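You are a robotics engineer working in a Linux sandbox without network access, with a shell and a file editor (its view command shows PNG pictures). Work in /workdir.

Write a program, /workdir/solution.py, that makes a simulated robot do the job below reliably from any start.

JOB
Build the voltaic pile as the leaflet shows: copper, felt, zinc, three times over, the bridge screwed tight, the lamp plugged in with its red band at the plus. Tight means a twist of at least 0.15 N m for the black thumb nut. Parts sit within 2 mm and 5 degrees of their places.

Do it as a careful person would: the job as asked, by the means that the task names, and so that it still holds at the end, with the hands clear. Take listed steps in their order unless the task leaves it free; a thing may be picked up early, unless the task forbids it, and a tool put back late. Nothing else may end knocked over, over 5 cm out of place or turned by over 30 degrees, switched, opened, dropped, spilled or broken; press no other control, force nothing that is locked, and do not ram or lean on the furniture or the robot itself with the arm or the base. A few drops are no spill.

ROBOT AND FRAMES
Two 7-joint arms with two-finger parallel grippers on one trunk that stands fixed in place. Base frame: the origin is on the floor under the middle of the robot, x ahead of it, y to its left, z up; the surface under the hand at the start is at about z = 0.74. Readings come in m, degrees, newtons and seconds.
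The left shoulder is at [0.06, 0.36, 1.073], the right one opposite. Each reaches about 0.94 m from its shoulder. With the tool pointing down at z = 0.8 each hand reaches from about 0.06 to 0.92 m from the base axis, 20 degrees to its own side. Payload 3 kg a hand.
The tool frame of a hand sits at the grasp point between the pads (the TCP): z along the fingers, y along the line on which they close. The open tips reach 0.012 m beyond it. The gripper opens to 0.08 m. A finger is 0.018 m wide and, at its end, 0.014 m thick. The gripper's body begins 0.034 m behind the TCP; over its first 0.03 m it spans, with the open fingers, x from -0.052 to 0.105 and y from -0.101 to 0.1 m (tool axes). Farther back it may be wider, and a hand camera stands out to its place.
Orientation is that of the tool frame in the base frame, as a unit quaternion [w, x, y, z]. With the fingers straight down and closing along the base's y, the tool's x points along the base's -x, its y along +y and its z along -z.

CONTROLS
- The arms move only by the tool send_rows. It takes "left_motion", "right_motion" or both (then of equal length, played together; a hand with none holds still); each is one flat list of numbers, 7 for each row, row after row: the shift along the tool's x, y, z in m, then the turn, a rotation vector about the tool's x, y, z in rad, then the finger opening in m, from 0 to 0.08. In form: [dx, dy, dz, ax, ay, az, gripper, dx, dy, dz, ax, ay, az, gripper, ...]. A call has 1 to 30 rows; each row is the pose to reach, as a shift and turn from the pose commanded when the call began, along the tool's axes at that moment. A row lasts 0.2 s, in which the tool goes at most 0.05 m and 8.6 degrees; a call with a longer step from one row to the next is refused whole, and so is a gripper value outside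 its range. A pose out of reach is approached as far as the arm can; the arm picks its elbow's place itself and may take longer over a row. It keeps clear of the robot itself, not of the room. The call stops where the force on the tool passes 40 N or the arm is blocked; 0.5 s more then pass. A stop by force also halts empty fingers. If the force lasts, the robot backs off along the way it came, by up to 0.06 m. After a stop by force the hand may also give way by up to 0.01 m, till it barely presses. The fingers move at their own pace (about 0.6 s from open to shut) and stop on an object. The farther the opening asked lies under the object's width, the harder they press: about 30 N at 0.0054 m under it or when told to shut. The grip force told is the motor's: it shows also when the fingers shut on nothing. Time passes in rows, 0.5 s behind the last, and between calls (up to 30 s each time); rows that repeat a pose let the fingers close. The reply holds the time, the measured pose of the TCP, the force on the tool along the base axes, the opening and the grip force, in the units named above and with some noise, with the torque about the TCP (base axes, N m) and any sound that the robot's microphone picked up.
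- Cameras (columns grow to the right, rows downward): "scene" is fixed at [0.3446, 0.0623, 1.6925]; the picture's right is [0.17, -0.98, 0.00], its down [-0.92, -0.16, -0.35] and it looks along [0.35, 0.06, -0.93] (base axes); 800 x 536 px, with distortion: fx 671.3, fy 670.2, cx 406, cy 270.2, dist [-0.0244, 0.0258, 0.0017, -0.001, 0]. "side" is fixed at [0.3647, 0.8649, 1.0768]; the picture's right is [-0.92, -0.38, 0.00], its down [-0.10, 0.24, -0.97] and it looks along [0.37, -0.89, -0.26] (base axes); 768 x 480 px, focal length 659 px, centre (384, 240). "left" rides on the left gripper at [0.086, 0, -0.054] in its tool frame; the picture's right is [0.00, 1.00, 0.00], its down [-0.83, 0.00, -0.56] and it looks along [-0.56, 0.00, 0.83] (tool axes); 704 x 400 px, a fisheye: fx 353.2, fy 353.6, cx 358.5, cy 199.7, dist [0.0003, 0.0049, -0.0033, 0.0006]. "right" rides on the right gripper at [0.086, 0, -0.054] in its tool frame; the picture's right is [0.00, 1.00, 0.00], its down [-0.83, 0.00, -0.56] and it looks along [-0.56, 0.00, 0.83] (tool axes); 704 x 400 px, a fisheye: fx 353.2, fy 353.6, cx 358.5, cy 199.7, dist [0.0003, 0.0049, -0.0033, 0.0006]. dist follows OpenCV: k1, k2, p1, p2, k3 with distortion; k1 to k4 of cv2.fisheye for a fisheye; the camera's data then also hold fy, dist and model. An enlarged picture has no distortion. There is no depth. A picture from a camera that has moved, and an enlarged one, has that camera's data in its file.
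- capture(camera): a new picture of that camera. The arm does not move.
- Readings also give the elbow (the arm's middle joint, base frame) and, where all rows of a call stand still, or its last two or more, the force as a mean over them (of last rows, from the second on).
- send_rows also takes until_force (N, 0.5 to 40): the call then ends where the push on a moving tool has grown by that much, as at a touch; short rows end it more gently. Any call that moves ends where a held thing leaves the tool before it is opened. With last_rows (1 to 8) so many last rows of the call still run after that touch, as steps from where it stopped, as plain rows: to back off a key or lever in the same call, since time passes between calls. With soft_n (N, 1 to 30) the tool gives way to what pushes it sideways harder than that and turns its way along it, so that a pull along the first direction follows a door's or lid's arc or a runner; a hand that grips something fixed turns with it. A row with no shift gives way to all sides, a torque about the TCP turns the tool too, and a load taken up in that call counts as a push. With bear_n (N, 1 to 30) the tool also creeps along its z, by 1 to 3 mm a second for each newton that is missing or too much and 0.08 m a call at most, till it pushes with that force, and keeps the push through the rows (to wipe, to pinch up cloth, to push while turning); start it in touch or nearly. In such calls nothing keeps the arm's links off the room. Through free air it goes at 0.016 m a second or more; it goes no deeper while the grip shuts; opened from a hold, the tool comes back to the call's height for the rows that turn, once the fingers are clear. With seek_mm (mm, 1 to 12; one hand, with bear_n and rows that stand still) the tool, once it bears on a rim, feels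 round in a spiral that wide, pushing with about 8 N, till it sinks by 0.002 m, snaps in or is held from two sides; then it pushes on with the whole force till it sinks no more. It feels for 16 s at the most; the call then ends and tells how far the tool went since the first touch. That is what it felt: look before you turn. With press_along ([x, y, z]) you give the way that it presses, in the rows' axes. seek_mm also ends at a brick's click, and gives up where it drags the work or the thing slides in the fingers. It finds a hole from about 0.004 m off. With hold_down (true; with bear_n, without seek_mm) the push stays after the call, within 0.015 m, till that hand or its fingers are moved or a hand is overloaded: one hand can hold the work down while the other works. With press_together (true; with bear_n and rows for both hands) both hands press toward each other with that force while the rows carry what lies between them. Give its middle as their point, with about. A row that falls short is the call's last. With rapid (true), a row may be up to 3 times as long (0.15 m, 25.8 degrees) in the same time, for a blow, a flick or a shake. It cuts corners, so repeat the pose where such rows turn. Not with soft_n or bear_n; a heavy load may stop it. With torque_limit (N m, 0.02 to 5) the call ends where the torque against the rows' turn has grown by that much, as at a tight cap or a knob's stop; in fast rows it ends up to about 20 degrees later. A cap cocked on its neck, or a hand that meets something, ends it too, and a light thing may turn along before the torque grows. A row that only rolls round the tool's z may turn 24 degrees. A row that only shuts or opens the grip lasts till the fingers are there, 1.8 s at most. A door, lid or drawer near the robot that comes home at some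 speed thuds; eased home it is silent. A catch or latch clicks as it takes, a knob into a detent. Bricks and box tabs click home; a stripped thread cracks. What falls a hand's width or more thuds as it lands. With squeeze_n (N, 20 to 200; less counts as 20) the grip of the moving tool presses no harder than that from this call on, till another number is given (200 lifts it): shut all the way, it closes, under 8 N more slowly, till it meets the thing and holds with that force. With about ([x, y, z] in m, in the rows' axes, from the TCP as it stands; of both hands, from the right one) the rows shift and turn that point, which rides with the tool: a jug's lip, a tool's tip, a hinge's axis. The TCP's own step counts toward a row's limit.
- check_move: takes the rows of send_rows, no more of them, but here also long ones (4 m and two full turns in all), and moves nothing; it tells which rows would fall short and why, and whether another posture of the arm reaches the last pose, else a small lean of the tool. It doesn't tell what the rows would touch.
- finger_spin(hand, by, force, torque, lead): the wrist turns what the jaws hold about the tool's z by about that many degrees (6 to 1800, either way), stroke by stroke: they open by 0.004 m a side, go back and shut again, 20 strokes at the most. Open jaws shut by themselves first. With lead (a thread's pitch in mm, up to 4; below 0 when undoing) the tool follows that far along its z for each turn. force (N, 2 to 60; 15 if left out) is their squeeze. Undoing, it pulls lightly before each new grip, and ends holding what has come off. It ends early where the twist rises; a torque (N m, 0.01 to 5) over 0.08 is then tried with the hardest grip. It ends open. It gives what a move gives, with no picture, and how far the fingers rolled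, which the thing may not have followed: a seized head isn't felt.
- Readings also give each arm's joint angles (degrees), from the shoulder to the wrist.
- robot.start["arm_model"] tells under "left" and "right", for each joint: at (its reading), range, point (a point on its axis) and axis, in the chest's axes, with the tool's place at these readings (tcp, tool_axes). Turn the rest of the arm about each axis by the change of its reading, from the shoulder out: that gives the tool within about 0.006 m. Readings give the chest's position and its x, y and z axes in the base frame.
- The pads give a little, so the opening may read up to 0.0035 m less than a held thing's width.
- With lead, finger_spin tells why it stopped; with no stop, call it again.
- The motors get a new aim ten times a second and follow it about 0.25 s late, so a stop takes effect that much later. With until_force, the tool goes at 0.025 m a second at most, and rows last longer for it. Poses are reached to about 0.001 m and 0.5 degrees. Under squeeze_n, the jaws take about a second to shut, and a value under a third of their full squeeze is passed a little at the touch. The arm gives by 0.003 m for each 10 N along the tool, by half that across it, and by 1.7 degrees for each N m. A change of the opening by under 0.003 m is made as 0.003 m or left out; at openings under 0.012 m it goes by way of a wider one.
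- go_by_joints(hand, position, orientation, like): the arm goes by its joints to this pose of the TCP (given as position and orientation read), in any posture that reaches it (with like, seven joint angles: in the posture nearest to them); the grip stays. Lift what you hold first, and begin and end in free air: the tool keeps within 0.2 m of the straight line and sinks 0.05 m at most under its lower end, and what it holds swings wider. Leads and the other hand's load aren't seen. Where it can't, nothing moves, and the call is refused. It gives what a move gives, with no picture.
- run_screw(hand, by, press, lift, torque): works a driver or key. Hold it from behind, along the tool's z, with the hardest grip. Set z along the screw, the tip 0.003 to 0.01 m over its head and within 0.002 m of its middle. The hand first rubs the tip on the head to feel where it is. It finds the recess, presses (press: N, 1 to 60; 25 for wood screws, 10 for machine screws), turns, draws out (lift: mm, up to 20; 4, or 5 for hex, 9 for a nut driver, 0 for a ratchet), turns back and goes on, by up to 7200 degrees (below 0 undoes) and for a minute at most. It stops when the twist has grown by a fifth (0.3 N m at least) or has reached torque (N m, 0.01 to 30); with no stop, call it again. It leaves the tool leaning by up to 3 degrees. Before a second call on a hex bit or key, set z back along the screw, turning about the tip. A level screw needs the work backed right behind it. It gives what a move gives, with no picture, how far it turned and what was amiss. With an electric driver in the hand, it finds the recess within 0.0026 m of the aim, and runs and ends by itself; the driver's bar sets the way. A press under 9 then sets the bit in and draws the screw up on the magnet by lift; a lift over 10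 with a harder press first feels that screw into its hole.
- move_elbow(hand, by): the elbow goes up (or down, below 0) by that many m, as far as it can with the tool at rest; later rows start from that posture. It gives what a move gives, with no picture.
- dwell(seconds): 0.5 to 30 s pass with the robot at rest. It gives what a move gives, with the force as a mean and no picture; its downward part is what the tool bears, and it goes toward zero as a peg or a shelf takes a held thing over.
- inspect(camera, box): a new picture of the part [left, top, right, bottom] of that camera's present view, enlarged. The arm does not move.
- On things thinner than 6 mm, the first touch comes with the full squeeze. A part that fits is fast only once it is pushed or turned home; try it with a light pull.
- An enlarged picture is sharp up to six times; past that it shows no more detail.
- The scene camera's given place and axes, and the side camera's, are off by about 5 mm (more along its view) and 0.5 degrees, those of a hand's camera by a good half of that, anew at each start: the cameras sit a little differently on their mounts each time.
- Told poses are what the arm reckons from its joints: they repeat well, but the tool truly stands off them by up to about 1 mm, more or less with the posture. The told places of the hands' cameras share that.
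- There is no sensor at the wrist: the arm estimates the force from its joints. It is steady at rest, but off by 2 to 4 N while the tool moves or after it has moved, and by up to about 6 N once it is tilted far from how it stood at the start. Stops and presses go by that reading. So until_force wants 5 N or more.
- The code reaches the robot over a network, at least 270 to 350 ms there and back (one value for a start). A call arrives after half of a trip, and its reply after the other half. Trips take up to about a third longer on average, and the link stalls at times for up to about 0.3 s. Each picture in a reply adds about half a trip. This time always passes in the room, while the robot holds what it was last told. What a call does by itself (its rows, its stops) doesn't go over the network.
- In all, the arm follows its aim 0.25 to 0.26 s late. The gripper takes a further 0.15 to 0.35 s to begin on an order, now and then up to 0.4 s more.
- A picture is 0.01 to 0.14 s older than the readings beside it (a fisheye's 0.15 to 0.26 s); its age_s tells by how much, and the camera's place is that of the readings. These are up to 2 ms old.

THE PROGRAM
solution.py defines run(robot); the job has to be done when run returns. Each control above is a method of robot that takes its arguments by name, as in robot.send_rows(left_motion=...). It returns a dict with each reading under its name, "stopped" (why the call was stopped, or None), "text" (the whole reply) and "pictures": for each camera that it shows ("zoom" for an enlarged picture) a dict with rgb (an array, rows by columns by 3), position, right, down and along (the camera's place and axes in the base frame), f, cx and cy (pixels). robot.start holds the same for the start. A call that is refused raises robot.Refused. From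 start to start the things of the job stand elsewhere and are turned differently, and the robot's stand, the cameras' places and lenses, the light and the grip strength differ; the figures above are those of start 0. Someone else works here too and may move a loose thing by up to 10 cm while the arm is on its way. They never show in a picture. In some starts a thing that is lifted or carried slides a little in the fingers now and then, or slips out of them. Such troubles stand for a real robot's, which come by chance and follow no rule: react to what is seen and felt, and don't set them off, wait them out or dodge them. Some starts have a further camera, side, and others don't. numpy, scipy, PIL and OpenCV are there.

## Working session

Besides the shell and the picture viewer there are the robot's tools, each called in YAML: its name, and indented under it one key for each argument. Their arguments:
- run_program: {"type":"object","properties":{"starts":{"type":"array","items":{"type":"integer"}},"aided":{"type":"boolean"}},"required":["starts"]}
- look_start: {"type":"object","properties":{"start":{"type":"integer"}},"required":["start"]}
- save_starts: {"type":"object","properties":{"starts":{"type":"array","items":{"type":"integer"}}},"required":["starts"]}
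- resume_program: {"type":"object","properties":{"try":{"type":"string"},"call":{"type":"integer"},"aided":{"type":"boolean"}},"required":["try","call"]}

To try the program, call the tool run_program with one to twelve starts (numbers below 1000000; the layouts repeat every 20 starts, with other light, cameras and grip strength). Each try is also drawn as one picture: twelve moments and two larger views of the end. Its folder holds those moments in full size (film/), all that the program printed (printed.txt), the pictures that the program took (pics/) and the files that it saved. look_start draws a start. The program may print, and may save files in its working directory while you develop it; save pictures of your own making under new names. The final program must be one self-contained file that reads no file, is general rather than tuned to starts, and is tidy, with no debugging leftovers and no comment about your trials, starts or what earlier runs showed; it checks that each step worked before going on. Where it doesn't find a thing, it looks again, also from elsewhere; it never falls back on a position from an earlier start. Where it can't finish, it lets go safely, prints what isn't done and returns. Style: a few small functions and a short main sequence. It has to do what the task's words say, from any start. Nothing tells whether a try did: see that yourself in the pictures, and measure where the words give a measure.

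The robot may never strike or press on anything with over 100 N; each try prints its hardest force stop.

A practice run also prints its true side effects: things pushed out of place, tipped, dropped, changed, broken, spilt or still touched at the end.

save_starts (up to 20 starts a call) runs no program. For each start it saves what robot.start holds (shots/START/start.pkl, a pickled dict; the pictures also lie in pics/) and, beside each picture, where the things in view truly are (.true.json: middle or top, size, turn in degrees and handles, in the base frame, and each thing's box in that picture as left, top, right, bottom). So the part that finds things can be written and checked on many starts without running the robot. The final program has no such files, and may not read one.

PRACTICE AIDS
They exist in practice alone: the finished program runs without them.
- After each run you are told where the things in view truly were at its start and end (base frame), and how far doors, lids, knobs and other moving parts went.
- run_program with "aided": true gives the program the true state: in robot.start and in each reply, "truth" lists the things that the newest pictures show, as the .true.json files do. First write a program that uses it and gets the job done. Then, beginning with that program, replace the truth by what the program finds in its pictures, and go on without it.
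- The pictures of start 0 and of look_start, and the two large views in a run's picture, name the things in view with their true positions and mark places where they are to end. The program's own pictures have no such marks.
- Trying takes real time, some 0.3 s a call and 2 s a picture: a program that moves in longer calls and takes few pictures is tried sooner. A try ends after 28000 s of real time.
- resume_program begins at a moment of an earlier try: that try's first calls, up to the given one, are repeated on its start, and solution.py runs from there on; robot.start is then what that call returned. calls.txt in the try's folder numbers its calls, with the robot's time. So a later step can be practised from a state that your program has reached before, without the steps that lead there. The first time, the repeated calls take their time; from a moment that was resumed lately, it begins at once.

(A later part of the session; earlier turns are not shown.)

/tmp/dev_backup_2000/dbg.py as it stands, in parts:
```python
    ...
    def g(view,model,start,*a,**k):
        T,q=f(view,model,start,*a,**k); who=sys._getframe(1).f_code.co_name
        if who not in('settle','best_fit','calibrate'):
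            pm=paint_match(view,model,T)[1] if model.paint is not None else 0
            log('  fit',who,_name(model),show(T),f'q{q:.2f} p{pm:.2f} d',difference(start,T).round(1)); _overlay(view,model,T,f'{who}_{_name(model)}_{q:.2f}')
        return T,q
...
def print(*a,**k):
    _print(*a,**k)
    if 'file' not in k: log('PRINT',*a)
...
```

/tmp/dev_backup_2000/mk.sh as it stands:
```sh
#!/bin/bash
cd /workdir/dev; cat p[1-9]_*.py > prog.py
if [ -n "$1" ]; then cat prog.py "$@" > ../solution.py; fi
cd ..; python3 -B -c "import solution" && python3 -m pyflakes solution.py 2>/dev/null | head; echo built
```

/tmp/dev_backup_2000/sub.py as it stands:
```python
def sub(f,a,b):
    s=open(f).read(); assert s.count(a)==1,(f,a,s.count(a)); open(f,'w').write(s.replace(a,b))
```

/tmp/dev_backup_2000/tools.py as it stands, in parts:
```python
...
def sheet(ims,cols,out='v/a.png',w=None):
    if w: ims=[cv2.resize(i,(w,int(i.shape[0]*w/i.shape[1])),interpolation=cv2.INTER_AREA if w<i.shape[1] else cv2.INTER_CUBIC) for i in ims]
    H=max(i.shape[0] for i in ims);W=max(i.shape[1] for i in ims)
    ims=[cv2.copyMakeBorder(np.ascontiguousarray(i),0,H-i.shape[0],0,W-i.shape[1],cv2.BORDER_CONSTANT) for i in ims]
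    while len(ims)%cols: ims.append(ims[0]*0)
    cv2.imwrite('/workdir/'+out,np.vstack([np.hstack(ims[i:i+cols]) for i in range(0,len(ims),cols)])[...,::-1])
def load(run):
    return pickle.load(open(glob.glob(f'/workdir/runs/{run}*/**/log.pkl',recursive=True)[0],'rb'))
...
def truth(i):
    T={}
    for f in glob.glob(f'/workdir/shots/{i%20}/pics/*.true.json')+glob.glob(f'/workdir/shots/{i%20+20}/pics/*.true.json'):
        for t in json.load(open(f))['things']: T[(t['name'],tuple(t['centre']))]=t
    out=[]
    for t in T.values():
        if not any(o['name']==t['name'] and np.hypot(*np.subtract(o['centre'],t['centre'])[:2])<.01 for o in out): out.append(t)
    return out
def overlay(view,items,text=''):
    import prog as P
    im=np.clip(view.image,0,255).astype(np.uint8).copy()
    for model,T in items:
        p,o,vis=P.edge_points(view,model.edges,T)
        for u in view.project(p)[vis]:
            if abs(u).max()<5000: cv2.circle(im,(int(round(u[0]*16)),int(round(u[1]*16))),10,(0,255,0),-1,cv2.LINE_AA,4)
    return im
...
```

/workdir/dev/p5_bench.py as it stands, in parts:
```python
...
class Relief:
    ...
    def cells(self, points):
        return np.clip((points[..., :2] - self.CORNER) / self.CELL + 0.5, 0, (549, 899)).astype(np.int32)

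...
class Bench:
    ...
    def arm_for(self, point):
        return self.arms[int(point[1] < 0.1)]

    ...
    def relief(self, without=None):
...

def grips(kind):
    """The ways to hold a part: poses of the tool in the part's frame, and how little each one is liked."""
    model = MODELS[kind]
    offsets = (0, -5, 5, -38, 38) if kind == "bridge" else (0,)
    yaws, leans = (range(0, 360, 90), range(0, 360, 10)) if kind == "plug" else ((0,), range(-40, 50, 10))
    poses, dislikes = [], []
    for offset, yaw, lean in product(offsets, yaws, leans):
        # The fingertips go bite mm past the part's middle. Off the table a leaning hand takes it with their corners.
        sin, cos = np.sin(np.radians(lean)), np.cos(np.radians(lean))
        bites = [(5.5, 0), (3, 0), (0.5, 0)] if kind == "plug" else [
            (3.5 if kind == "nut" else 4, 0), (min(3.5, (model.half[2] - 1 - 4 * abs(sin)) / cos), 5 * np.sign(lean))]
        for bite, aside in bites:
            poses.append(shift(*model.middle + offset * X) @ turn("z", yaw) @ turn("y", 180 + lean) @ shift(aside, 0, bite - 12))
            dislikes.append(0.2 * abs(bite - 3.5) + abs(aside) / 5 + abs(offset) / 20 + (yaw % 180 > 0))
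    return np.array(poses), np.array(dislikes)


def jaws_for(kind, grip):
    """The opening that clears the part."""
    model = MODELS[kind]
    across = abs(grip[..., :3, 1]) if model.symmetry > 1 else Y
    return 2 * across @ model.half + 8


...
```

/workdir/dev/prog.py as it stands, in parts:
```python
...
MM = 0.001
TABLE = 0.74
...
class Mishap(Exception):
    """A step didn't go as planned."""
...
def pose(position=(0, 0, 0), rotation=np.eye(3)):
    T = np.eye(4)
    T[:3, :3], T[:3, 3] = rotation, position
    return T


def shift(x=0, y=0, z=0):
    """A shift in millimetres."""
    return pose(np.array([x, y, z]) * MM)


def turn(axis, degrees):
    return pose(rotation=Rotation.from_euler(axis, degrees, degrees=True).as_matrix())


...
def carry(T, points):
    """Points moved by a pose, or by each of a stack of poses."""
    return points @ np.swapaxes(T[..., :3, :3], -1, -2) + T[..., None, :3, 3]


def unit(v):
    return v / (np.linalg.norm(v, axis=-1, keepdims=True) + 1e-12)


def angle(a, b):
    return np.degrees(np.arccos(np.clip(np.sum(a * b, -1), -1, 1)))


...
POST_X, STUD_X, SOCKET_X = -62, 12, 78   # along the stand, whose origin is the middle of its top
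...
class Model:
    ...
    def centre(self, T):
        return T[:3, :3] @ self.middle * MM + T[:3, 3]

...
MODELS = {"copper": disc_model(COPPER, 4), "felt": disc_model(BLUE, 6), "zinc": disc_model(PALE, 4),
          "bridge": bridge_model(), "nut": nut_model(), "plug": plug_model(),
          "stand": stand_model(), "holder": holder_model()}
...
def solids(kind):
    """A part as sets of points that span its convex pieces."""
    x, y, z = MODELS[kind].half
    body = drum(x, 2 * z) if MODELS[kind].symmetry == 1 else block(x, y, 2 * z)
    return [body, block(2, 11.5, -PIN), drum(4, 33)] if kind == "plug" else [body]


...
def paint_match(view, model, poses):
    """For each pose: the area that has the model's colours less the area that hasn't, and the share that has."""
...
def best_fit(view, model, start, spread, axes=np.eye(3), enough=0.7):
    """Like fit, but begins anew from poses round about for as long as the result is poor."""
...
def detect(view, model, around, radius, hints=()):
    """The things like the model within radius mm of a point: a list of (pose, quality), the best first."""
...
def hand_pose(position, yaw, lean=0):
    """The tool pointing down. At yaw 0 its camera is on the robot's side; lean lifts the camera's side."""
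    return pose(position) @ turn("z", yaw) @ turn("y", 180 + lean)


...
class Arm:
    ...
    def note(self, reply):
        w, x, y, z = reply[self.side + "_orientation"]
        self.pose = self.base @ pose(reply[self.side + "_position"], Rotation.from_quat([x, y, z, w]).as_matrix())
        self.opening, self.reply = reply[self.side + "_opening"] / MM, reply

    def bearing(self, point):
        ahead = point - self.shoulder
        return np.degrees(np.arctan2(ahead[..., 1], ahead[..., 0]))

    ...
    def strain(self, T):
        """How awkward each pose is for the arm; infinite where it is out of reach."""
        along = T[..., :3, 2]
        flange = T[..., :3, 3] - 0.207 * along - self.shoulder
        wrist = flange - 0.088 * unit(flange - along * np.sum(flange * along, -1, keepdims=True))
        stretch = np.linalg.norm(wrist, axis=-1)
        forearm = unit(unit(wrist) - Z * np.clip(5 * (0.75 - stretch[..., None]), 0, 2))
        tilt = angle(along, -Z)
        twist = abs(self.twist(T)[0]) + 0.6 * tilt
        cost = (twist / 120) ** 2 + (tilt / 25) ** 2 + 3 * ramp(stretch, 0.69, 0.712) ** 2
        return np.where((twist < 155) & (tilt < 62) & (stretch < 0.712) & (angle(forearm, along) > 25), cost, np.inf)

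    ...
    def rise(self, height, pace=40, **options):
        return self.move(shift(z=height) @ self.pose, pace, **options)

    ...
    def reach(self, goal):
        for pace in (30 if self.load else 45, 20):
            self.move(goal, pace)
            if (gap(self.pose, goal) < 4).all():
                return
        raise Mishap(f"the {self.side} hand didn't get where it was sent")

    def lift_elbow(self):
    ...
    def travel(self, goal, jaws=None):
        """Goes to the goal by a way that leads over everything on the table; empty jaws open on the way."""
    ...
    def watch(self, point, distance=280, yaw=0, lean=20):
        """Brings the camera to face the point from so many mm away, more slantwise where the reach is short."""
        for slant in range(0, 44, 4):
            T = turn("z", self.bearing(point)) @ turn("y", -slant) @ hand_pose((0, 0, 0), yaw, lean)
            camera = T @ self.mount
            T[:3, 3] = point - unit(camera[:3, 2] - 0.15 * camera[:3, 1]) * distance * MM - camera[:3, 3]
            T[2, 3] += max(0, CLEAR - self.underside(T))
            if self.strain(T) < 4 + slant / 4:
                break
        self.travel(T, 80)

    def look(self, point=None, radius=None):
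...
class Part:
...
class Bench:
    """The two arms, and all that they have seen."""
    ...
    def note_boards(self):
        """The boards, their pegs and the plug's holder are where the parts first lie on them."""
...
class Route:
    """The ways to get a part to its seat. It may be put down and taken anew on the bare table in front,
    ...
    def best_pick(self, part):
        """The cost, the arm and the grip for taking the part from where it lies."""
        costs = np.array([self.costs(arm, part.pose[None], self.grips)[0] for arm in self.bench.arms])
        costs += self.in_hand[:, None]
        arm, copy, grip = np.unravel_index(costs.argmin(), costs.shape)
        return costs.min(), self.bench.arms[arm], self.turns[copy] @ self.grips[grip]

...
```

resume_program:
  try: "035_start17"
  call: 16

```text
start 17: the program ran to its end; ended at 42 s after 4 calls; force stops 0; side effects: none; picture: runs/036_start17/film.png
truly, at the start (base frame, m): pile stand middle [0.552, 0.097, 0.78], turned 161.0 degrees; copper disc middle [0.718, 0.335, 0.759], turned -92.0 degrees; felt disc middle [0.574, 0.341, 0.76], turned -92.0 degrees; zinc disc middle [0.576, -0.125, 0.759], turned -91.0 degrees; copper disc middle [0.571, 0.265, 0.759], turned -92.0 degrees; felt disc middle [0.719, -0.128, 0.76], turned -91.0 degrees; zinc disc middle [0.643, 0.262, 0.759], turned -92.0 degrees; copper disc middle [0.648, -0.127, 0.759], turned -91.0 degrees; felt disc middle [0.715, 0.259, 0.76], turned -92.0 degrees; zinc disc middle [0.646, 0.338, 0.759], turned -92.0 degrees; brass bridge middle [0.696, -0.195, 0.759], turned -1.0 degrees; black thumb nut middle [0.693, -0.243, 0.755], turned 46.0 degrees; black thumb nut middle [0.635, -0.248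, 0.755], turned -91.0 degrees; lamp plug middle [0.52, -0.238, 0.755], turned 179.0 degrees; fittings board middle [0.647, -0.18, 0.753], turned -91.0 degrees; disc board middle [0.645, 0.3, 0.75], turned -92.0 degrees
truly, at the end (base frame, m): pile stand middle [0.552, 0.097, 0.78], turned 161.0 degrees; copper disc middle [0.718, 0.335, 0.759], turned -92.0 degrees; felt disc middle [0.574, 0.341, 0.76], turned -92.0 degrees; zinc disc middle [0.576, -0.125, 0.759], turned -91.0 degrees; copper disc middle [0.571, 0.265, 0.759], turned -92.0 degrees; felt disc middle [0.719, -0.128, 0.76], turned -91.0 degrees; zinc disc middle [0.643, 0.262, 0.759], turned -92.0 degrees; copper disc middle [0.648, -0.127, 0.759], turned -91.0 degrees; felt disc middle [0.715, 0.259, 0.76], turned -92.0 degrees; zinc disc middle [0.646, 0.338, 0.759], turned -92.0 degrees; brass bridge middle [0.696, -0.195, 0.759], turned -1.0 degrees; black thumb nut middle [0.693, -0.243, 0.755], turned 46.0 degrees; black thumb nut middle [0.635, -0.248, 0.755], turned -91.0 degrees; lamp plug middle [0.52, -0.238, 0.755], turned 179.0 degrees; voltaic pile leaflet middle [0.891, 0.204, 0.873], turned -84.0 degrees; disc board middle [0.645, 0.3, 0.75], turned -92.0 degrees
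: [-3.6, -1.6, 0.1]
left_mean force: [-3.38, -1.39, 0.54]
left_ft_torque: [0.11, 0.11, -0.03]
left_opening: 0.0799
left_grasp_force: 0.0
left_joint angles: [117.8, 22.4, -78.9, 150.8, 163.5, 20.4, -130.7]
left_elbow: [0.0691, 0.2028, 1.359]
right_position: [0.3798, -0.3798, 0.9997]
right_orientation: [-0.001, -0.259, 0.966, 0.0]
right_ft_force: [0.2, -1.7, -0.2]
right_mean force: [-0.01, -1.88, -0.53]
right_ft_torque: [0.21, 0.23, 0.15]
right_opening: 0.0799
right_grasp_force: 0.1
ri
no model 'joints'
[440.9 150.2 875. ] y-19.8 t134.3 3.800611274241761 (np.float64(54.08855811204464), np.float64(-19.757447322784913))
[678.8  64.7 957.4] y-24.9 t160.2 [34.0, 46.6, -13.8, 63.8, 9.1, 90.5, -3.7] clock: 39.6
left_position: [0.6788, 0.0647, 0.9574]
left_orientation: [-0.168, 0.212, 0.962, 0.038]
left_ft_force: [0.3, -0.9, 2.4]
left_mean force: [0.45, -0.85, 2.66]
left_ft_torque: [0.01, -0.12, -0.24]
left_opening: 0.0799
left_grasp_force: 0.1
left_joint angles: [34.0, 46.6, -13.8, 63.8, 9.1, 90.5, -3.7]
left_elbow: [0.3071, 0.2171, 1.232]
right_position: [0.3799, -0.3797, 0.9997]
right_orientation: [-0.001, -0.259, 0.966, 0.0]
right_ft_force: [1.2, -0.9, -1.1]
right_mean force: [1.14, -0.94, -1.38]
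right_ft_torque: [0.19, 0.19, 0.03]
right_opening: 0.0799
right_grasp_force: 0.1
right_joint angles: [2.2, -36.6, -6.2, 164.1, -4.7, 52.6, -30.0]
right_elbow: [-0.062, -0.374, 1.3762]
left joints allow a turn about the tool's z of: [220.0, -130.0]
chest position: [-0.0001, -0.0, 1.073]
chest axes: [[1.0, 0.0, 0.0], [0.0, 1.0, 0.0], [0.0, 0.0, 1.0]]
[678.9  65.1 956.1] y-24.9 t160.2 [34.0, 46.5, -13.8, 64.1, 9.1, 90.3, -3.8] clock: 41.5
left_position: [0.6789, 0.0651, 0.9561]
left_orientation: [-0.168, 0.212, 0.962, 0.038]
left_ft_force: [0.6, -0.2, 2.2]
left_mean force: [0.61, -0.31, 2.18]
left_ft_torque: [-0.02, 0.02, -0.21]
left_opening: 0.0799
left_grasp_force: 0.1
left_joint angles: [34.0, 46.5, -13.8, 64.1, 9.1, 90.3, -3.8]
left_elbow: [0.3071, 0.2171, 1.232]
right_position: [0.3799, -0.3798, 0.9997]
right_orientation: [-0.001, -0.259, 0.966, 0.0]
right_ft_force: [1.3, -0.8, -1.2]
right_mean force: [1.31, -0.87, -1.21]
right_ft_torque: [0.18, 0.19, 0.03]
right_opening: 0.0799
right_grasp_force: 0.1
right_joint angles: [2.2, -36.6, -6.2, 164.1, -4.8, 52.6, -30.0]
right_elbow: [-0.062, -0.374, 1.3762]
left joints allow a turn about the tool's z of: [220.0, -130.0]
chest position: [-0.0001, -0.0, 1.073]
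chest axes: [[1.0, 0.0, 0.0], [0.0, 1.0, 0.0], [0.0, 0.0, 1.0]]
```

```bash
cd /workdir/dev; cat > e.py <<'E'
from sub import sub
sub('p4_arm.py','''        forearm = unit(unit(wrist) - Z * np.clip(5 * (0.75 - stretch[..., None]), 0, 2))
        tilt = angle(along, -Z)
''','''        fold = np.arccos(np.minimum(1, (stretch ** 2 + 0.0476) / (0.7856 * stretch)))
        slope = (np.arcsin(unit(wrist)[..., 2]) - fold - 0.21)[..., None]      # of the forearm, with the elbow up
        bend = np.sum(along * (unit(wrist * [1, 1, 0]) * np.sin(slope) - Z * np.cos(slope)), -1)
        tilt = angle(along, -Z)
''')
sub('p4_arm.py','''(angle(forearm, along) > 25), cost''','''(bend > 0.22), cost''')
sub('p4_arm.py','''        for slant in range(0, 44, 4):
''','''        for slant in sorted(range(-28, 44, 4), key=abs):
''')
sub('p4_arm.py','''            if self.strain(T) < 4 + slant / 4:
                break
        self.travel(T, 80)
''','''            if self.strain(T) < 4 + abs(slant) / 4:
                return self.travel(T, 80)
        raise Mishap(f"the {self.side} camera can't be brought there")
''')
sub('p4_arm.py','''        raise Mishap(f"the {self.side} hand didn't get where it was sent")
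''','''        self.unwind()
        raise Mishap(f"the {self.side} hand didn't get where it was sent")

    def unwind(self):
        """Takes an arm whose wrist has flipped over back to the posture in which it began."""
        joints = self.side + "_joint angles"
        if abs(self.reply[joints][4]) > 110:
            self.rise(max(0, 980 - self.pose[2, 3] / MM))
            with suppress(self.robot.Refused):
                self.note(self.robot.go_by_joints(hand=self.side, position=[0.5, 0.25 * self.sign, 1.0],
                                                  orientation=[0, 0, 1, 0], like=self.robot.start[joints]))
''')
E
python3 e.py; ./mk.sh dbg.py; cat > plan.py <<'E'
# offline planning from the true places
import sys,time,pickle
from tools import truth
import prog as P
from prog import *
np.set_printoptions(suppress=True,precision=2,linewidth=200)
KN={'copper disc':'copper','felt disc':'felt','zinc disc':'zinc','brass bridge':'bridge','black thumb nut':'nut','lamp plug':'plug'}
class R: pass
def bench_of(i):
    r=R(); r.start=pickle.load(open(f'/workdir/shots/{i}/start.pkl','rb')); b=Bench(r)
    for t in truth(i):
        c=np.array(t['centre']); k=KN.get(t['name'])
        if t['name']=='pile stand': b.stand=pose((*c[:2],.76))@turn('z',t['turn'])
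        elif k and k!='plug': b.loose.append(Part(k,pose(c)@shift(z=-MODELS[k].half[2])@turn('z',t['turn'])))
    b.note_boards(); return b
if __name__=='__main__':
    print([t for t in truth(10) if 'plug' in t['name'] or 'stand' in t['name']])
    for i in range(20):
        b=bench_of(i); out=[]
        for step in list(b.todo[:-1]):
            routes={p:Route(b,step,p) for p in b.loose if p.kind==step.kind}
            p=min(routes,key=lambda p:routes[p].best_pick(p)[0]); c,arm,g=routes[p].best_pick(p)
            out.append(f'{arm.side[0]}{c:.1f}/{angle(g[:3,2],-Z):.0f}'); b.loose.remove(p); b.placed.append(b.todo.pop(0))
        print(i,' '.join(out))
E
OMP_NUM_THREADS=1 python3 plan.py
```

```text
built
[{'name': 'pile stand', 'centre': [0.688, 0.154, 0.78], 'size': [0.22, 0.12, 0.079], 'yaw': 138.0, 'tilt': 0, 'foot_top_z': [0.74, 0.819], 'box': [149, 95, 313, 278]}, {'name': 'lamp plug', 'centre': [0.612, -0.097, 0.755], 'size': [0.021, 0.036, 0.047], 'yaw': 180.0, 'tilt': 93, 'foot_top_z': [0.739, 0.771], 'box': [40, 138, 65, 172]}]Traceback (most recent call last):
  File "/workdir/dev/plan.py", line 19, in <module>
    b=bench_of(i); out=[]
  File "/workdir/dev/plan.py", line 13, in bench_of
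    if t['name']=='pile stand': b.stand=pose((*c[:2],.76))@turn('z',t['turn'])
                                                                    ~^^^^^^^^
KeyError: 'turn'
```

```bash
cd /workdir/dev; sed -i "s/t\['turn'\]/t['yaw']/g" plan.py; OMP_NUM_THREADS=1 python3 plan.py; python3 - <<'E'
from tools import truth
for i in range(20):
    t=[t for t in truth(i) if 'plug' in t['name']][0]; print(i,t['centre'],t['yaw'],t['tilt'],t['foot_top_z'])
E
```

```text
[{'name': 'pile stand', 'centre': [0.688, 0.154, 0.78], 'size': [0.22, 0.12, 0.079], 'yaw': 138.0, 'tilt': 0, 'foot_top_z': [0.74, 0.819], 'box': [149, 95, 313, 278]}, {'name': 'lamp plug', 'centre': [0.612, -0.097, 0.755], 'size': [0.021, 0.036, 0.047], 'yaw': 180.0, 'tilt': 93, 'foot_top_z': [0.739, 0.771], 'box': [40, 138, 65, 172]}]
0 l0.1/0 l0.1/0 l0.1/0 l0.1/0 l0.1/0 l0.1/0 r0.1/0 r0.5/10 l0.1/0 r0.4/0 r0.1/0 r0.2/0
1 r0.1/0 l0.1/0 r0.1/0 l0.1/0 l0.1/0 l0.1/0 l0.1/0 r0.1/0 l0.1/0 r4.4/10 r0.1/0 r0.2/0
2 l0.1/0 r0.1/0 r0.1/0 r0.1/0 l0.1/0 l0.1/0 l0.1/0 l0.1/0 l0.1/0 r0.3/0 r0.1/0 r0.1/0
3 l0.1/0 l0.1/0 l0.1/0 l0.1/0 l0.1/0 l0.1/0 r0.1/0 r0.1/0 l0.1/0 r0.3/0 r0.1/0 r0.1/0
4 l0.1/0 l0.1/0 l0.1/0 l0.1/0 l0.1/0 l0.1/0 l0.1/0 r0.2/0 r0.1/0 l3.3/0 r0.1/0 r6.4/0
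5 r0.1/0 l0.1/0 l0.1/0 r0.1/0 r0.1/0 r0.1/0 l0.1/0 l0.1/0 l0.1/0 r0.7/0 r0.1/0 r0.2/0
6 l0.1/0 l0.1/0 l0.1/0 l0.1/0 l0.1/0 l0.1/0 r0.1/0 r0.1/0 l0.1/0 r0.4/0 r0.1/0 r0.2/0
7 l0.1/0 l0.1/0 l0.1/0 l0.1/0 l0.1/0 r0.1/0 r0.1/0 r0.1/0 l0.1/0 r0.3/0 r0.1/0 r0.1/0
8 r0.1/0 l0.1/0 r0.1/0 l0.1/0 l0.1/0 l0.1/0 l0.1/0 r0.1/0 l0.1/0 r0.8/0 r0.1/0 r0.1/0
9 l0.1/0 l0.1/0 l0.1/0 l0.1/0 l0.1/0 l0.1/0 l0.2/0 l1.9/20 l0.1/0 l8.1/20 r6.6/0 r7.0/10
10 l0.1/0 l0.1/0 l0.1/0 l0.1/0 l0.1/0 l0.1/0 l0.2/0 r1.4/20 l0.1/0 l7.1/30 r6.3/0 r7.1/10
11 r0.1/0 l0.1/0 l0.1/0 l0.1/0 l0.1/0 l0.1/0 l0.1/0 r0.1/0 l0.1/0 r0.6/0 r0.1/0 r0.1/0
12 r0.1/0 l0.1/0 l0.1/0 l0.1/0 r0.1/0 r0.1/0 l0.1/0 l0.1/0 l0.1/0 r0.6/0 r0.1/0 r0.4/0
13 r0.1/0 l0.1/0 r0.1/0 l0.1/0 l0.1/0 l0.1/0 l0.1/0 r0.1/0 l0.1/0 r0.5/0 r0.1/0 r0.1/0
14 l0.1/0 l0.1/0 l0.1/0 l0.1/0 l0.1/0 l0.1/0 l0.1/0 r0.4/10 l0.1/0 r0.9/0 r1.5/0 r0.1/0
15 l0.1/0 l0.1/0 r0.1/0 r0.1/0 l0.1/0 l0.1/0 l0.1/0 r0.1/0 l0.1/0 r0.6/0 r0.1/0 r0.2/0
16 l0.1/0 r0.1/0 r0.1/0 l0.1/0 l0.1/0 l0.1/0 l0.1/0 l0.1/0 l0.1/0 r0.7/0 r0.1/0 r2.8/0
17 l0.1/0 l0.1/0 r0.1/0 r0.1/0 l0.1/0 l0.1/0 l0.1/0 r0.1/0 l0.1/0 r1.4/0 r0.1/0 r0.1/0
18 l0.1/0 l0.1/0 l0.1/0 r0.1/0 r0.1/0 r0.1/0 l0.1/0 l0.1/0 l0.1/0 r0.6/0 r0.1/0 r0.1/0
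19 l0.1/0 l0.1/0 l0.1/0 l0.1/0 l0.1/0 l0.1/0 l0.1/0 r0.1/0 l0.1/0 r0.8/0 r0.1/0 r0.1/0
0 [0.599, -0.166, 0.75] 176.0 90 [0.74, 0.761]
1 [0.467, -0.128, 0.75] -96.0 90 [0.74, 0.761]
2 [0.535, -0.289, 0.75] -23.0 90 [0.74, 0.761]
3 [0.532, -0.215, 0.75] 119.0 90 [0.74, 0.761]
4 [0.495, -0.091, 0.75] -119.0 90 [0.74, 0.761]
5 [0.535, -0.247, 0.75] 141.0 90 [0.74, 0.761]
6 [0.535, -0.122, 0.75] 163.0 90 [0.74, 0.761]
7 [0.606, -0.344, 0.751] 180.0 89 [0.74, 0.762]
8 [0.497, -0.091, 0.75] -159.0 90 [0.74, 0.761]
9 [0.581, -0.066, 0.75] -168.0 90 [0.74, 0.761]
10 [0.612, -0.097, 0.755] 180.0 93 [0.739, 0.771]
11 [0.488, -0.224, 0.75] 20.0 90 [0.74, 0.761]
12 [0.642, -0.205, 0.758] 58.0 90 [0.748, 0.769]
13 [0.54, -0.282, 0.75] -86.0 90 [0.74, 0.761]
14 [0.474, -0.21, 0.75] 39.0 90 [0.74, 0.761]
15 [0.52, -0.151, 0.75] 146.0 90 [0.74, 0.761]
16 [0.504, -0.221, 0.754] 149.0 68 [0.735, 0.772]
17 [0.52, -0.238, 0.755] 179.0 86 [0.739, 0.771]
18 [0.534, -0.213, 0.75] 91.0 90 [0.74, 0.761]
19 [0.504, -0.221, 0.756] -176.0 74 [0.736, 0.776]
```

```bash
cd /workdir/dev; cat > e.py <<'E'
import re
s=open('p5_bench.py').read()
a=s.index('def grips(kind):'); b=s.index('def jaws_for')
s=s[:a]+'''def grips(kind):
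    """The ways to hold a part: poses of the tool in the part's frame, and how little each one is liked."""
    model, ways = MODELS[kind], []

    def add(jaws, lean, bite, aside=0.0, dislike=0.0):     # the fingertips go bite mm past the part's middle
        grip = shift(*model.middle) @ jaws @ turn("y", 180 + lean) @ shift(aside, 0, bite - 12)
        ways.append((grip, dislike + 0.2 * abs(bite - 3.5) + abs(aside) / 5))

    if kind == "plug":
        for yaw, lean, bite in product(range(0, 360, 90), range(0, 360, 10), (5.5, 3, 0.5)):
            add(turn("z", yaw), lean, bite, dislike=yaw % 180 > 0)
        for roll, face, lean in product((90, -90), (90, -90), range(-20, 30, 10)):     # by one flank, clear of lamp and pins
            add(turn("x", roll), face + lean, -5.5)
    else:
        for offset, lean in product((0, -5, 5, -38, 38) if kind == "bridge" else (0,), range(-40, 50, 10)):
            low = (model.half[2] - 1 - 4 * abs(np.sin(np.radians(lean)))) / np.cos(np.radians(lean))
            add(shift(offset), lean, 3.5 if kind == "nut" else 4, dislike=abs(offset) / 20)
            add(shift(offset), lean, min(3.5, low), 5 * np.sign(lean), abs(offset) / 20)     # with the tips' corners, off a flat top
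    return map(np.array, zip(*ways))


'''+s[b:]
open('p5_bench.py','w').write(s)
E
python3 e.py; ./mk.sh dbg.py; cat > mc.py <<'E'
from plan import *
rng=np.random.default_rng(0)
import collections,cv2
from tools import sheet
kinds=sys.argv[2:]; ims=[]
for kind in kinds:
  for i in map(int,sys.argv[1].split(',')):
    b=bench_of(i); k=[s.kind for s in b.todo].index(kind)
    for step in b.todo[:k+1]:
        p=[p for p in b.loose if p.kind==step.kind]
        if p: b.loose.remove(p[0])
    b.placed,b.todo=b.todo[:k],b.todo[k:]; step=b.todo[0]; m=MODELS[kind]; rel=b.relief()
    im=np.repeat(np.clip((rel.layers[0]-TABLE)*4000+40,0,255).astype(np.uint8)[...,None],3,2); res=collections.Counter(); t0=time.time()
    route=Route(b,step)
    while sum(res.values())<250:
        T=pose((rng.uniform(.4,b.wall+.03),rng.uniform(-.38,.48),TABLE))@turn('z',rng.uniform(0,360))@m.rests[rng.integers(1,len(m.rests)) if len(m.rests)>1 else 0]
        pts=carry(T,np.vstack(solids(kind))); hull=cv2.convexHull(rel.cells(pts)); mask=np.zeros(im.shape[:2],np.uint8); cv2.fillConvexPoly(mask,hull,1)
        wall=b.wall; b.wall=2; H=b.relief().layers[0] if sum(res.values())==0 else H; b.wall=wall
        h=H[mask>0]; top=h.max()
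        if (h>top-.001).mean()<.6 or top>TABLE+.021 or (TABLE+.009<top<TABLE+.0195) or top>TABLE+.0205: continue
        T[2,3]+=top-TABLE; part=Part(kind,T); route.relief=b.relief(part); c=route.best_pick(part)[0]
        res[np.isfinite(c)]+=1; cv2.circle(im,tuple(map(int,rel.cells(m.centre(T)))),3,(255,0,0) if np.isinf(c) else (0,255,0) if c<5 else (255,255,0),-1)
    print(kind,i,dict(res),round(time.time()-t0)); ims.append(np.ascontiguousarray(im[230:720,130:430][::-1].transpose(1,0,2)[::-1]))
sheet(ims,4)
E
OMP_NUM_THREADS=1 python3 mc.py 10,1,7,16 zinc bridge nut plug
```

```text
built
zinc 10 {np.True_: 249, np.False_: 1} 3
zinc 1 {np.True_: 250} 3
zinc 7 {np.True_: 246, np.False_: 4} 3
zinc 16 {np.True_: 248, np.False_: 2} 3
bridge 10 {np.True_: 233, np.False_: 17} 2
bridge 1 {np.True_: 212, np.False_: 38} 3
bridge 7 {np.True_: 230, np.False_: 20} 3
bridge 16 {np.True_: 220, np.False_: 30} 2
nut 10 {np.True_: 247, np.False_: 3} 3
nut 1 {np.True_: 249, np.False_: 1} 3
nut 7 {np.True_: 239, np.False_: 11} 3
nut 16 {np.True_: 247, np.False_: 3} 3
plug 10 {np.False_: 132, np.True_: 118} 3
plug 1 {np.True_: 234, np.False_: 16} 3
plug 7 {np.False_: 250} 3
plug 16 {np.True_: 221, np.False_: 29} 3
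```

View /workdir/v/a.png

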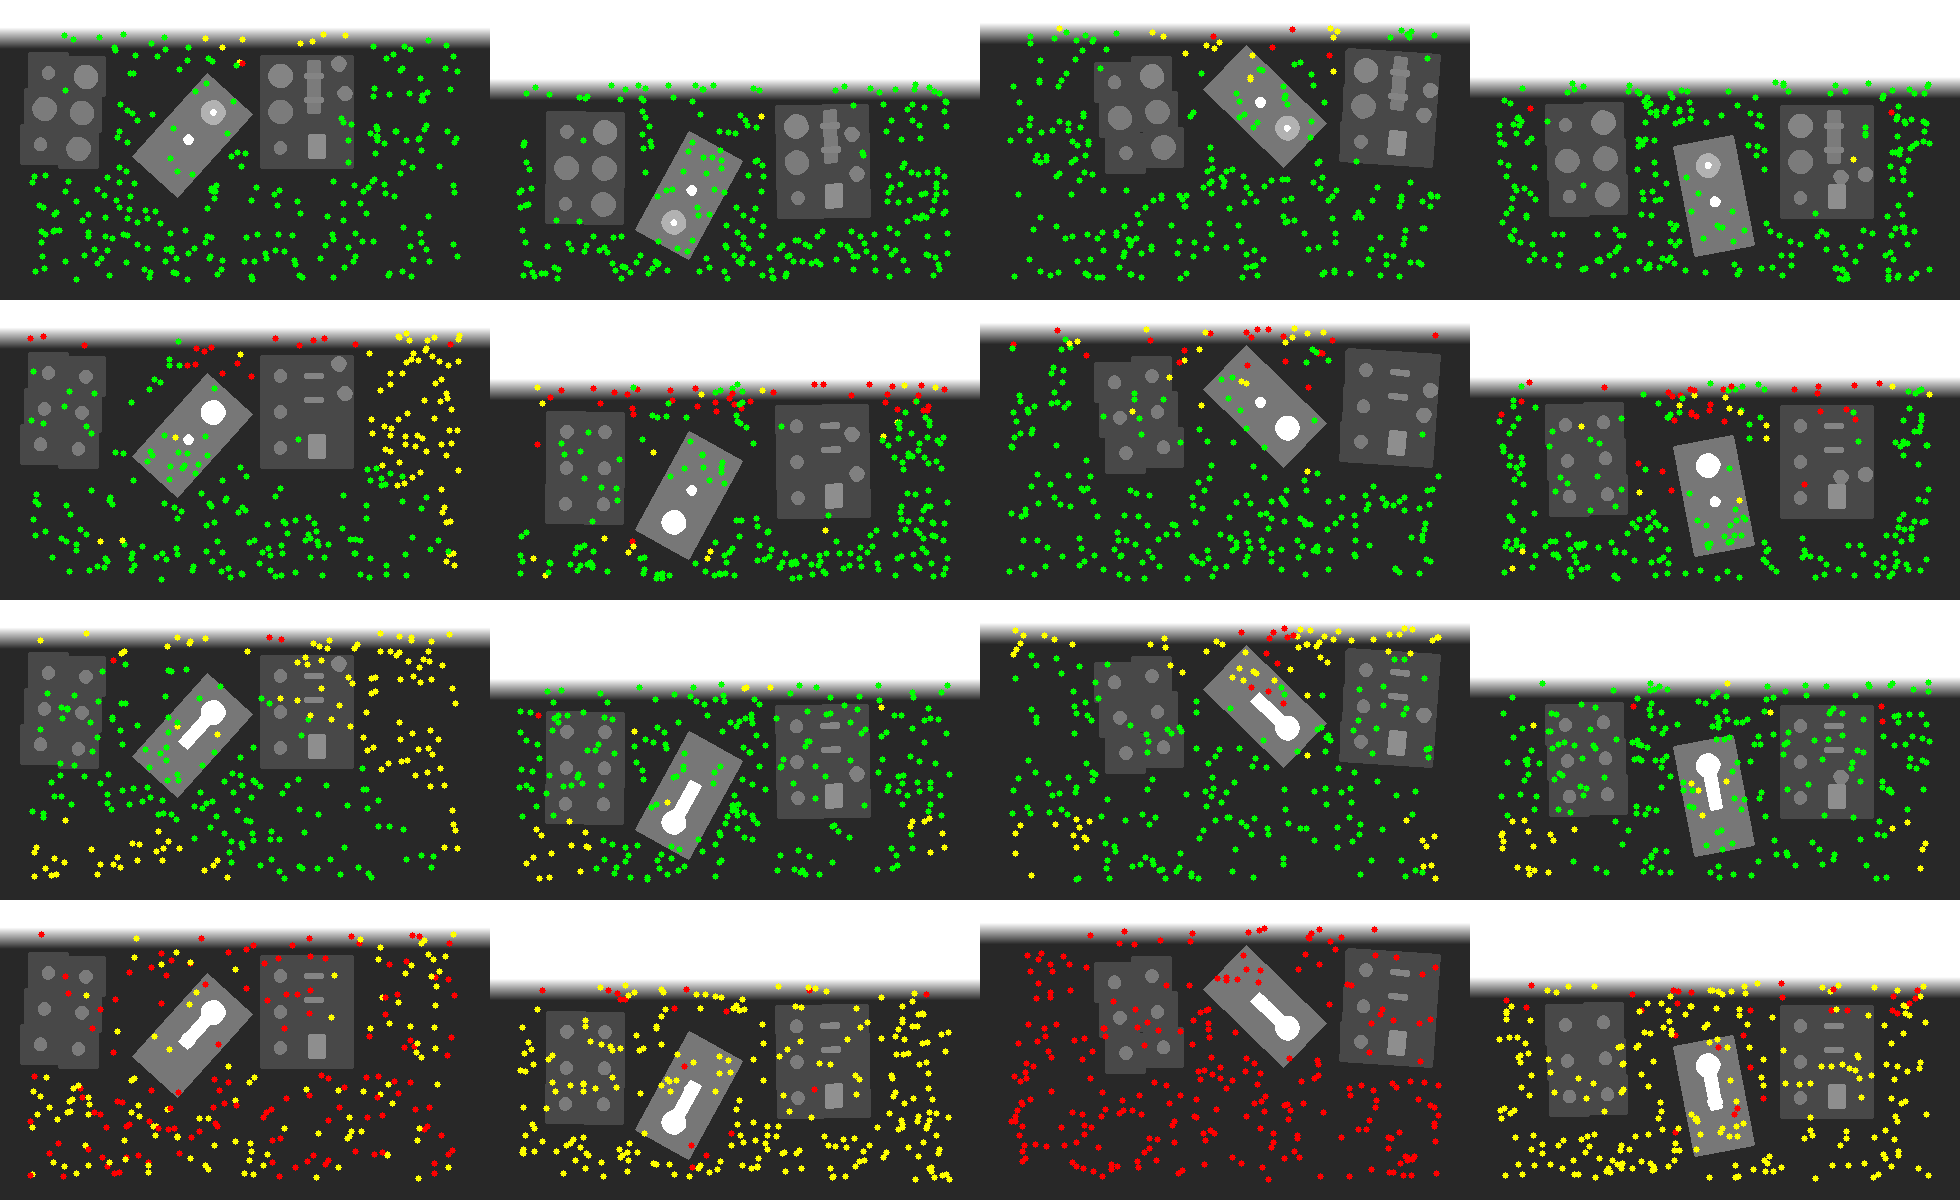

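```bash
cd /workdir/dev; cat > e.py <<'E'
from sub import sub
sub('p5_bench.py','''        for roll, face, lean in product((90, -90), (90, -90), range(-20, 30, 10)):     # by one flank, clear of lamp and pins
            add(turn("x", roll), face + lean, -5.5)
''','''        for roll, lean in product((90, -90), range(0, 360, 15)):     # by its rim, clear of the lamp and the pins
            add(turn("x", roll), lean, -max(5.5, 3.5 + 9.5 * abs(np.cos(np.radians(lean)))))
''')
sub('plan.py','''    b.note_boards(); return b''','''    b.note_boards()
    sockets=(b.stand@shift(SOCKET_X,0,20))[:3,3]
    if min(arm.strain(hand_pose(sockets,arm.bearing(sockets))) for arm in b.arms)>=3.2:
        arm=b.arm_for(b.holder[:3,3]); b.stand=shift(*unit((arm.shoulder-sockets)*[1,1,0])*38)@b.stand; print('drawn',i)
    return b''')
sub('mc.py',"res[np.isfinite(c)]+=1","res[bool(np.isfinite(c)),int(abs(T[2,1])>.9)]+=1")
E
python3 e.py; ./mk.sh dbg.py; OMP_NUM_THREADS=1 python3 mc.py 0,1,2,3,4,5,6,7,8,9,10,11,12,13,14,15,16,17,18,19 plug
```

```text
built
plug 0 {(True, 1): 136, (True, 0): 108, (False, 0): 5, (False, 1): 1} 3
plug 1 {(True, 0): 130, (True, 1): 117, (False, 0): 3} 4
plug 2 {(True, 1): 145, (True, 0): 102, (False, 0): 3} 3
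plug 3 {(True, 0): 124, (True, 1): 122, (False, 0): 4} 3
plug 4 {(True, 1): 132, (True, 0): 111, (False, 0): 6, (False, 1): 1} 3
plug 5 {(True, 1): 115, (True, 0): 133, (False, 0): 2} 3
plug 6 {(True, 0): 116, (True, 1): 129, (False, 0): 5} 3
drawn 7
plug 7 {(True, 1): 115, (True, 0): 127, (False, 0): 6, (False, 1): 2} 3
plug 8 {(True, 0): 114, (True, 1): 132, (False, 0): 4} 3
plug 9 {(True, 1): 135, (True, 0): 108, (False, 0): 3, (False, 1): 4} 3
plug 10 {(True, 0): 115, (True, 1): 129, (False, 1): 3, (False, 0): 3} 3
plug 11 {(True, 0): 113, (True, 1): 133, (False, 0): 2, (False, 1): 2} 3
plug 12 {(True, 0): 127, (True, 1): 117, (False, 1): 3, (False, 0): 3} 3
plug 13 {(True, 1): 133, (True, 0): 115, (False, 0): 2} 3
plug 14 {(True, 0): 119, (True, 1): 127, (False, 0): 4} 3
plug 15 {(True, 1): 136, (True, 0): 110, (False, 0): 4} 3
plug 16 {(True, 1): 136, (True, 0): 113, (False, 0): 1} 3
plug 17 {(True, 1): 121, (True, 0): 125, (False, 0): 4} 3
plug 18 {(True, 1): 127, (False, 0): 2, (True, 0): 121} 3
plug 19 {(True, 1): 130, (True, 0): 119, (False, 0): 1} 3
```

```bash
cd /workdir/dev; cat > ev7.py <<'E'
from ev5 import *
from tools import overlay
M=P.MODELS['plug']; ims=[]
for d in sorted(sum([glob.glob(f'../runs/{r}') for r in sys.argv[1].split(',')],[])):
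    L,ps,view=load(d); i=int(d.split('start')[1]); t=[t for t in truth(i) if 'plug' in t['name']][0]
    for n,who,xyz in re.findall(r'\[(\d+) \d+s\]\s+fit (scan|pick_up) plug \[(.*?)\]',L):
        c0=np.array(xyz.split(),float)/1e3
        if np.hypot(*(c0-t['centre'])[:2])>.03: continue
        v=view(int(n)); t0=time.time(); D=P.detect(v,M,c0,40); t1=time.time()
        if not D: print(d,n,'none'); continue
        T,q=D[0]; U,s=P.best_fit(v,M,T,np.array([2,2,2,8,8,4]),enough=.8); q2=s*P.paint_match(v,M,U)[1]
        f=lambda T:'%s lean %.1f'%((M.centre(T)-t['centre'])*1e3,np.degrees(np.arccos(abs(T[2,:3]).max())))
        print(d[-7:],n,who,'q%.2f'%q,f(T),'| q%.2f'%q2,f(U),'t %.1f %.1f'%(t1-t0,time.time()-t1))
        if i in(10,16): ims.append(overlay(v,[(M,U)]))
sheet(ims[:12],4,w=450)
E
OMP_NUM_THREADS=1 python3 ev7.py 035_start10,035_start16,035_start13,034_start8,034_start11,034_start14,034_start15,029_start7,029_start12
```

```text
start12 41 scan q0.70 [-0.3   2.16  0.41] lean 0.0 | q0.73 [ 0.53  2.9  -1.22] lean 0.7 t 2.7 0.0
../runs/029_start12 44 none
start12 346 pick_up q0.71 [0.13 2.03 0.4 ] lean 0.0 | q0.74 [0.36 1.96 0.25] lean 0.4 t 4.4 0.0
start12 351 pick_up q0.86 [-0.35  1.83  0.41] lean 0.0 | q0.90 [-0.33  1.89 -0.04] lean 0.5 t 2.8 0.0
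../runs/029_start7 41 none
_start7 44 scan q0.78 [ 1.23 -0.58 -0.59] lean 0.0 | q0.85 [ 1.47 -0.62 -1.63] lean 1.5 t 2.9 0.0
_start7 45 scan q0.76 [ 1.19 -0.63 -0.59] lean 0.0 | q0.86 [ 1.5  -0.67 -1.89] lean 1.5 t 2.8 0.0
_start7 295 scan q0.56 [ 1.58 -1.03 -0.54] lean 0.0 | q0.58 [ 1.36 -1.08 -0.56] lean 1.9 t 3.1 0.0
_start7 303 scan q0.51 [-2.69 -1.25  1.88] lean 10.9 | q0.56 [ 0.46 -1.19  1.41] lean 4.9 t 3.1 0.1
_start7 331 pick_up q0.79 [ 1.31 -0.84 -1.35] lean 0.9 | q0.94 [ 1.31 -0.84 -1.36] lean 0.9 t 3.1 0.0
start11 44 scan q0.83 [ 0.93 -0.08  0.42] lean 0.0 | q0.86 [ 0.75  0.6  -1.31] lean 0.7 t 3.1 0.0
../runs/034_start11 313 none
start14 63 scan q0.84 [-0.47  0.21  8.41] lean 0.0 | q0.88 [-0.74  0.93  6.82] lean 0.9 t 3.0 0.0
start14 363 pick_up q0.77 [2.7  1.93 5.54] lean 0.9 | q0.92 [2.7  1.92 5.59] lean 0.9 t 3.1 0.0
start15 52 scan q0.98 [-0.77 -0.07  0.45] lean 0.0 | q0.99 [-0.55 -0.25  0.19] lean 1.7 t 3.3 0.0
start15 313 pick_up q0.84 [-0.53 -0.24  0.4 ] lean 0.0 | q0.87 [-0.6  -0.17 -0.45] lean 0.1 t 3.2 0.0
_start8 52 scan q0.93 [-1.88 -1.06  0.42] lean 0.0 | q0.94 [-1.96 -0.86 -0.51] lean 0.6 t 3.1 0.0
_start8 334 pick_up q0.98 [-1.22 -0.79  0.43] lean 0.0 | q0.97 [-1.37 -0.9   0.23] lean 1.3 t 3.1 0.0
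start10 49 scan q0.47 [ 1.87 -1.67  7.01] lean 7.9 | q0.71 [ 0.55 -0.32  1.07] lean 16.1 t 3.1 0.0
start10 52 scan q0.73 [-0.25 -1.65  0.35] lean 15.7 | q0.88 [-0.05 -1.54 -0.18] lean 15.7 t 2.7 0.0
start10 341 scan q0.57 [-2.53 -1.06 -4.56] lean 0.0 | q0.81 [-1.55 -0.84 -3.93] lean 9.0 t 3.0 0.0
start10 344 scan q0.54 [-2.26 -0.97 -4.57] lean 0.0 | q0.95 [-0.3  -1.01 -1.3 ] lean 16.1 t 3.1 0.4
start10 347 scan q0.54 [-2.26 -0.95 -4.57] lean 0.0 | q0.95 [-0.31 -1.   -1.24] lean 16.1 t 3.0 0.5
start10 350 scan q0.53 [-2.38 -1.09 -4.57] lean 0.0 | q0.95 [-0.41 -1.14 -1.23] lean 16.1 t 3.0 0.5
start10 353 scan q0.57 [-1.49 -0.81 -2.45] lean 8.9 | q0.83 [-0.65 -1.8  -0.2 ] lean 15.0 t 3.2 0.1
start10 356 scan q0.54 [-2.16 -0.93 -4.57] lean 0.0 | q0.80 [-1.22 -0.7  -3.99] lean 9.3 t 3.2 0.1
start10 359 scan q0.54 [-2.27 -1.01 -4.56] lean 0.0 | q0.80 [-1.3  -0.79 -3.88] lean 9.2 t 3.0 0.0
start10 362 scan q0.51 [-2.36 -1.16 -4.57] lean 0.0 | q0.80 [-1.42 -0.93 -3.43] lean 9.6 t 3.1 0.1
start10 365 scan q0.51 [-2.36 -1.36 -4.57] lean 0.0 | q0.96 [-0.41 -1.4  -1.39] lean 16.1 t 3.2 0.4
start13 45 scan q0.89 [-0.7   0.2   0.42] lean 0.0 | q0.83 [-0.58  0.39 -0.65] lean 0.4 t 3.2 0.0
start13 53 scan q0.87 [-0.93  0.44  0.43] lean 0.0 | q0.87 [-0.9   0.34  0.15] lean 0.6 t 3.2 0.0
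../runs/035_start13 314 none
start16 51 scan q0.63 [ 0.33 -1.14 -1.17] lean 21.2 | q0.81 [ 0.31 -0.99 -1.55] lean 21.4 t 4.5 0.0
start16 354 pick_up q0.81 [-0.42 -0.72 -1.03] lean 18.1 | q0.96 [-0.42 -0.72 -1.02] lean 18.2 t 3.3 0.0
```

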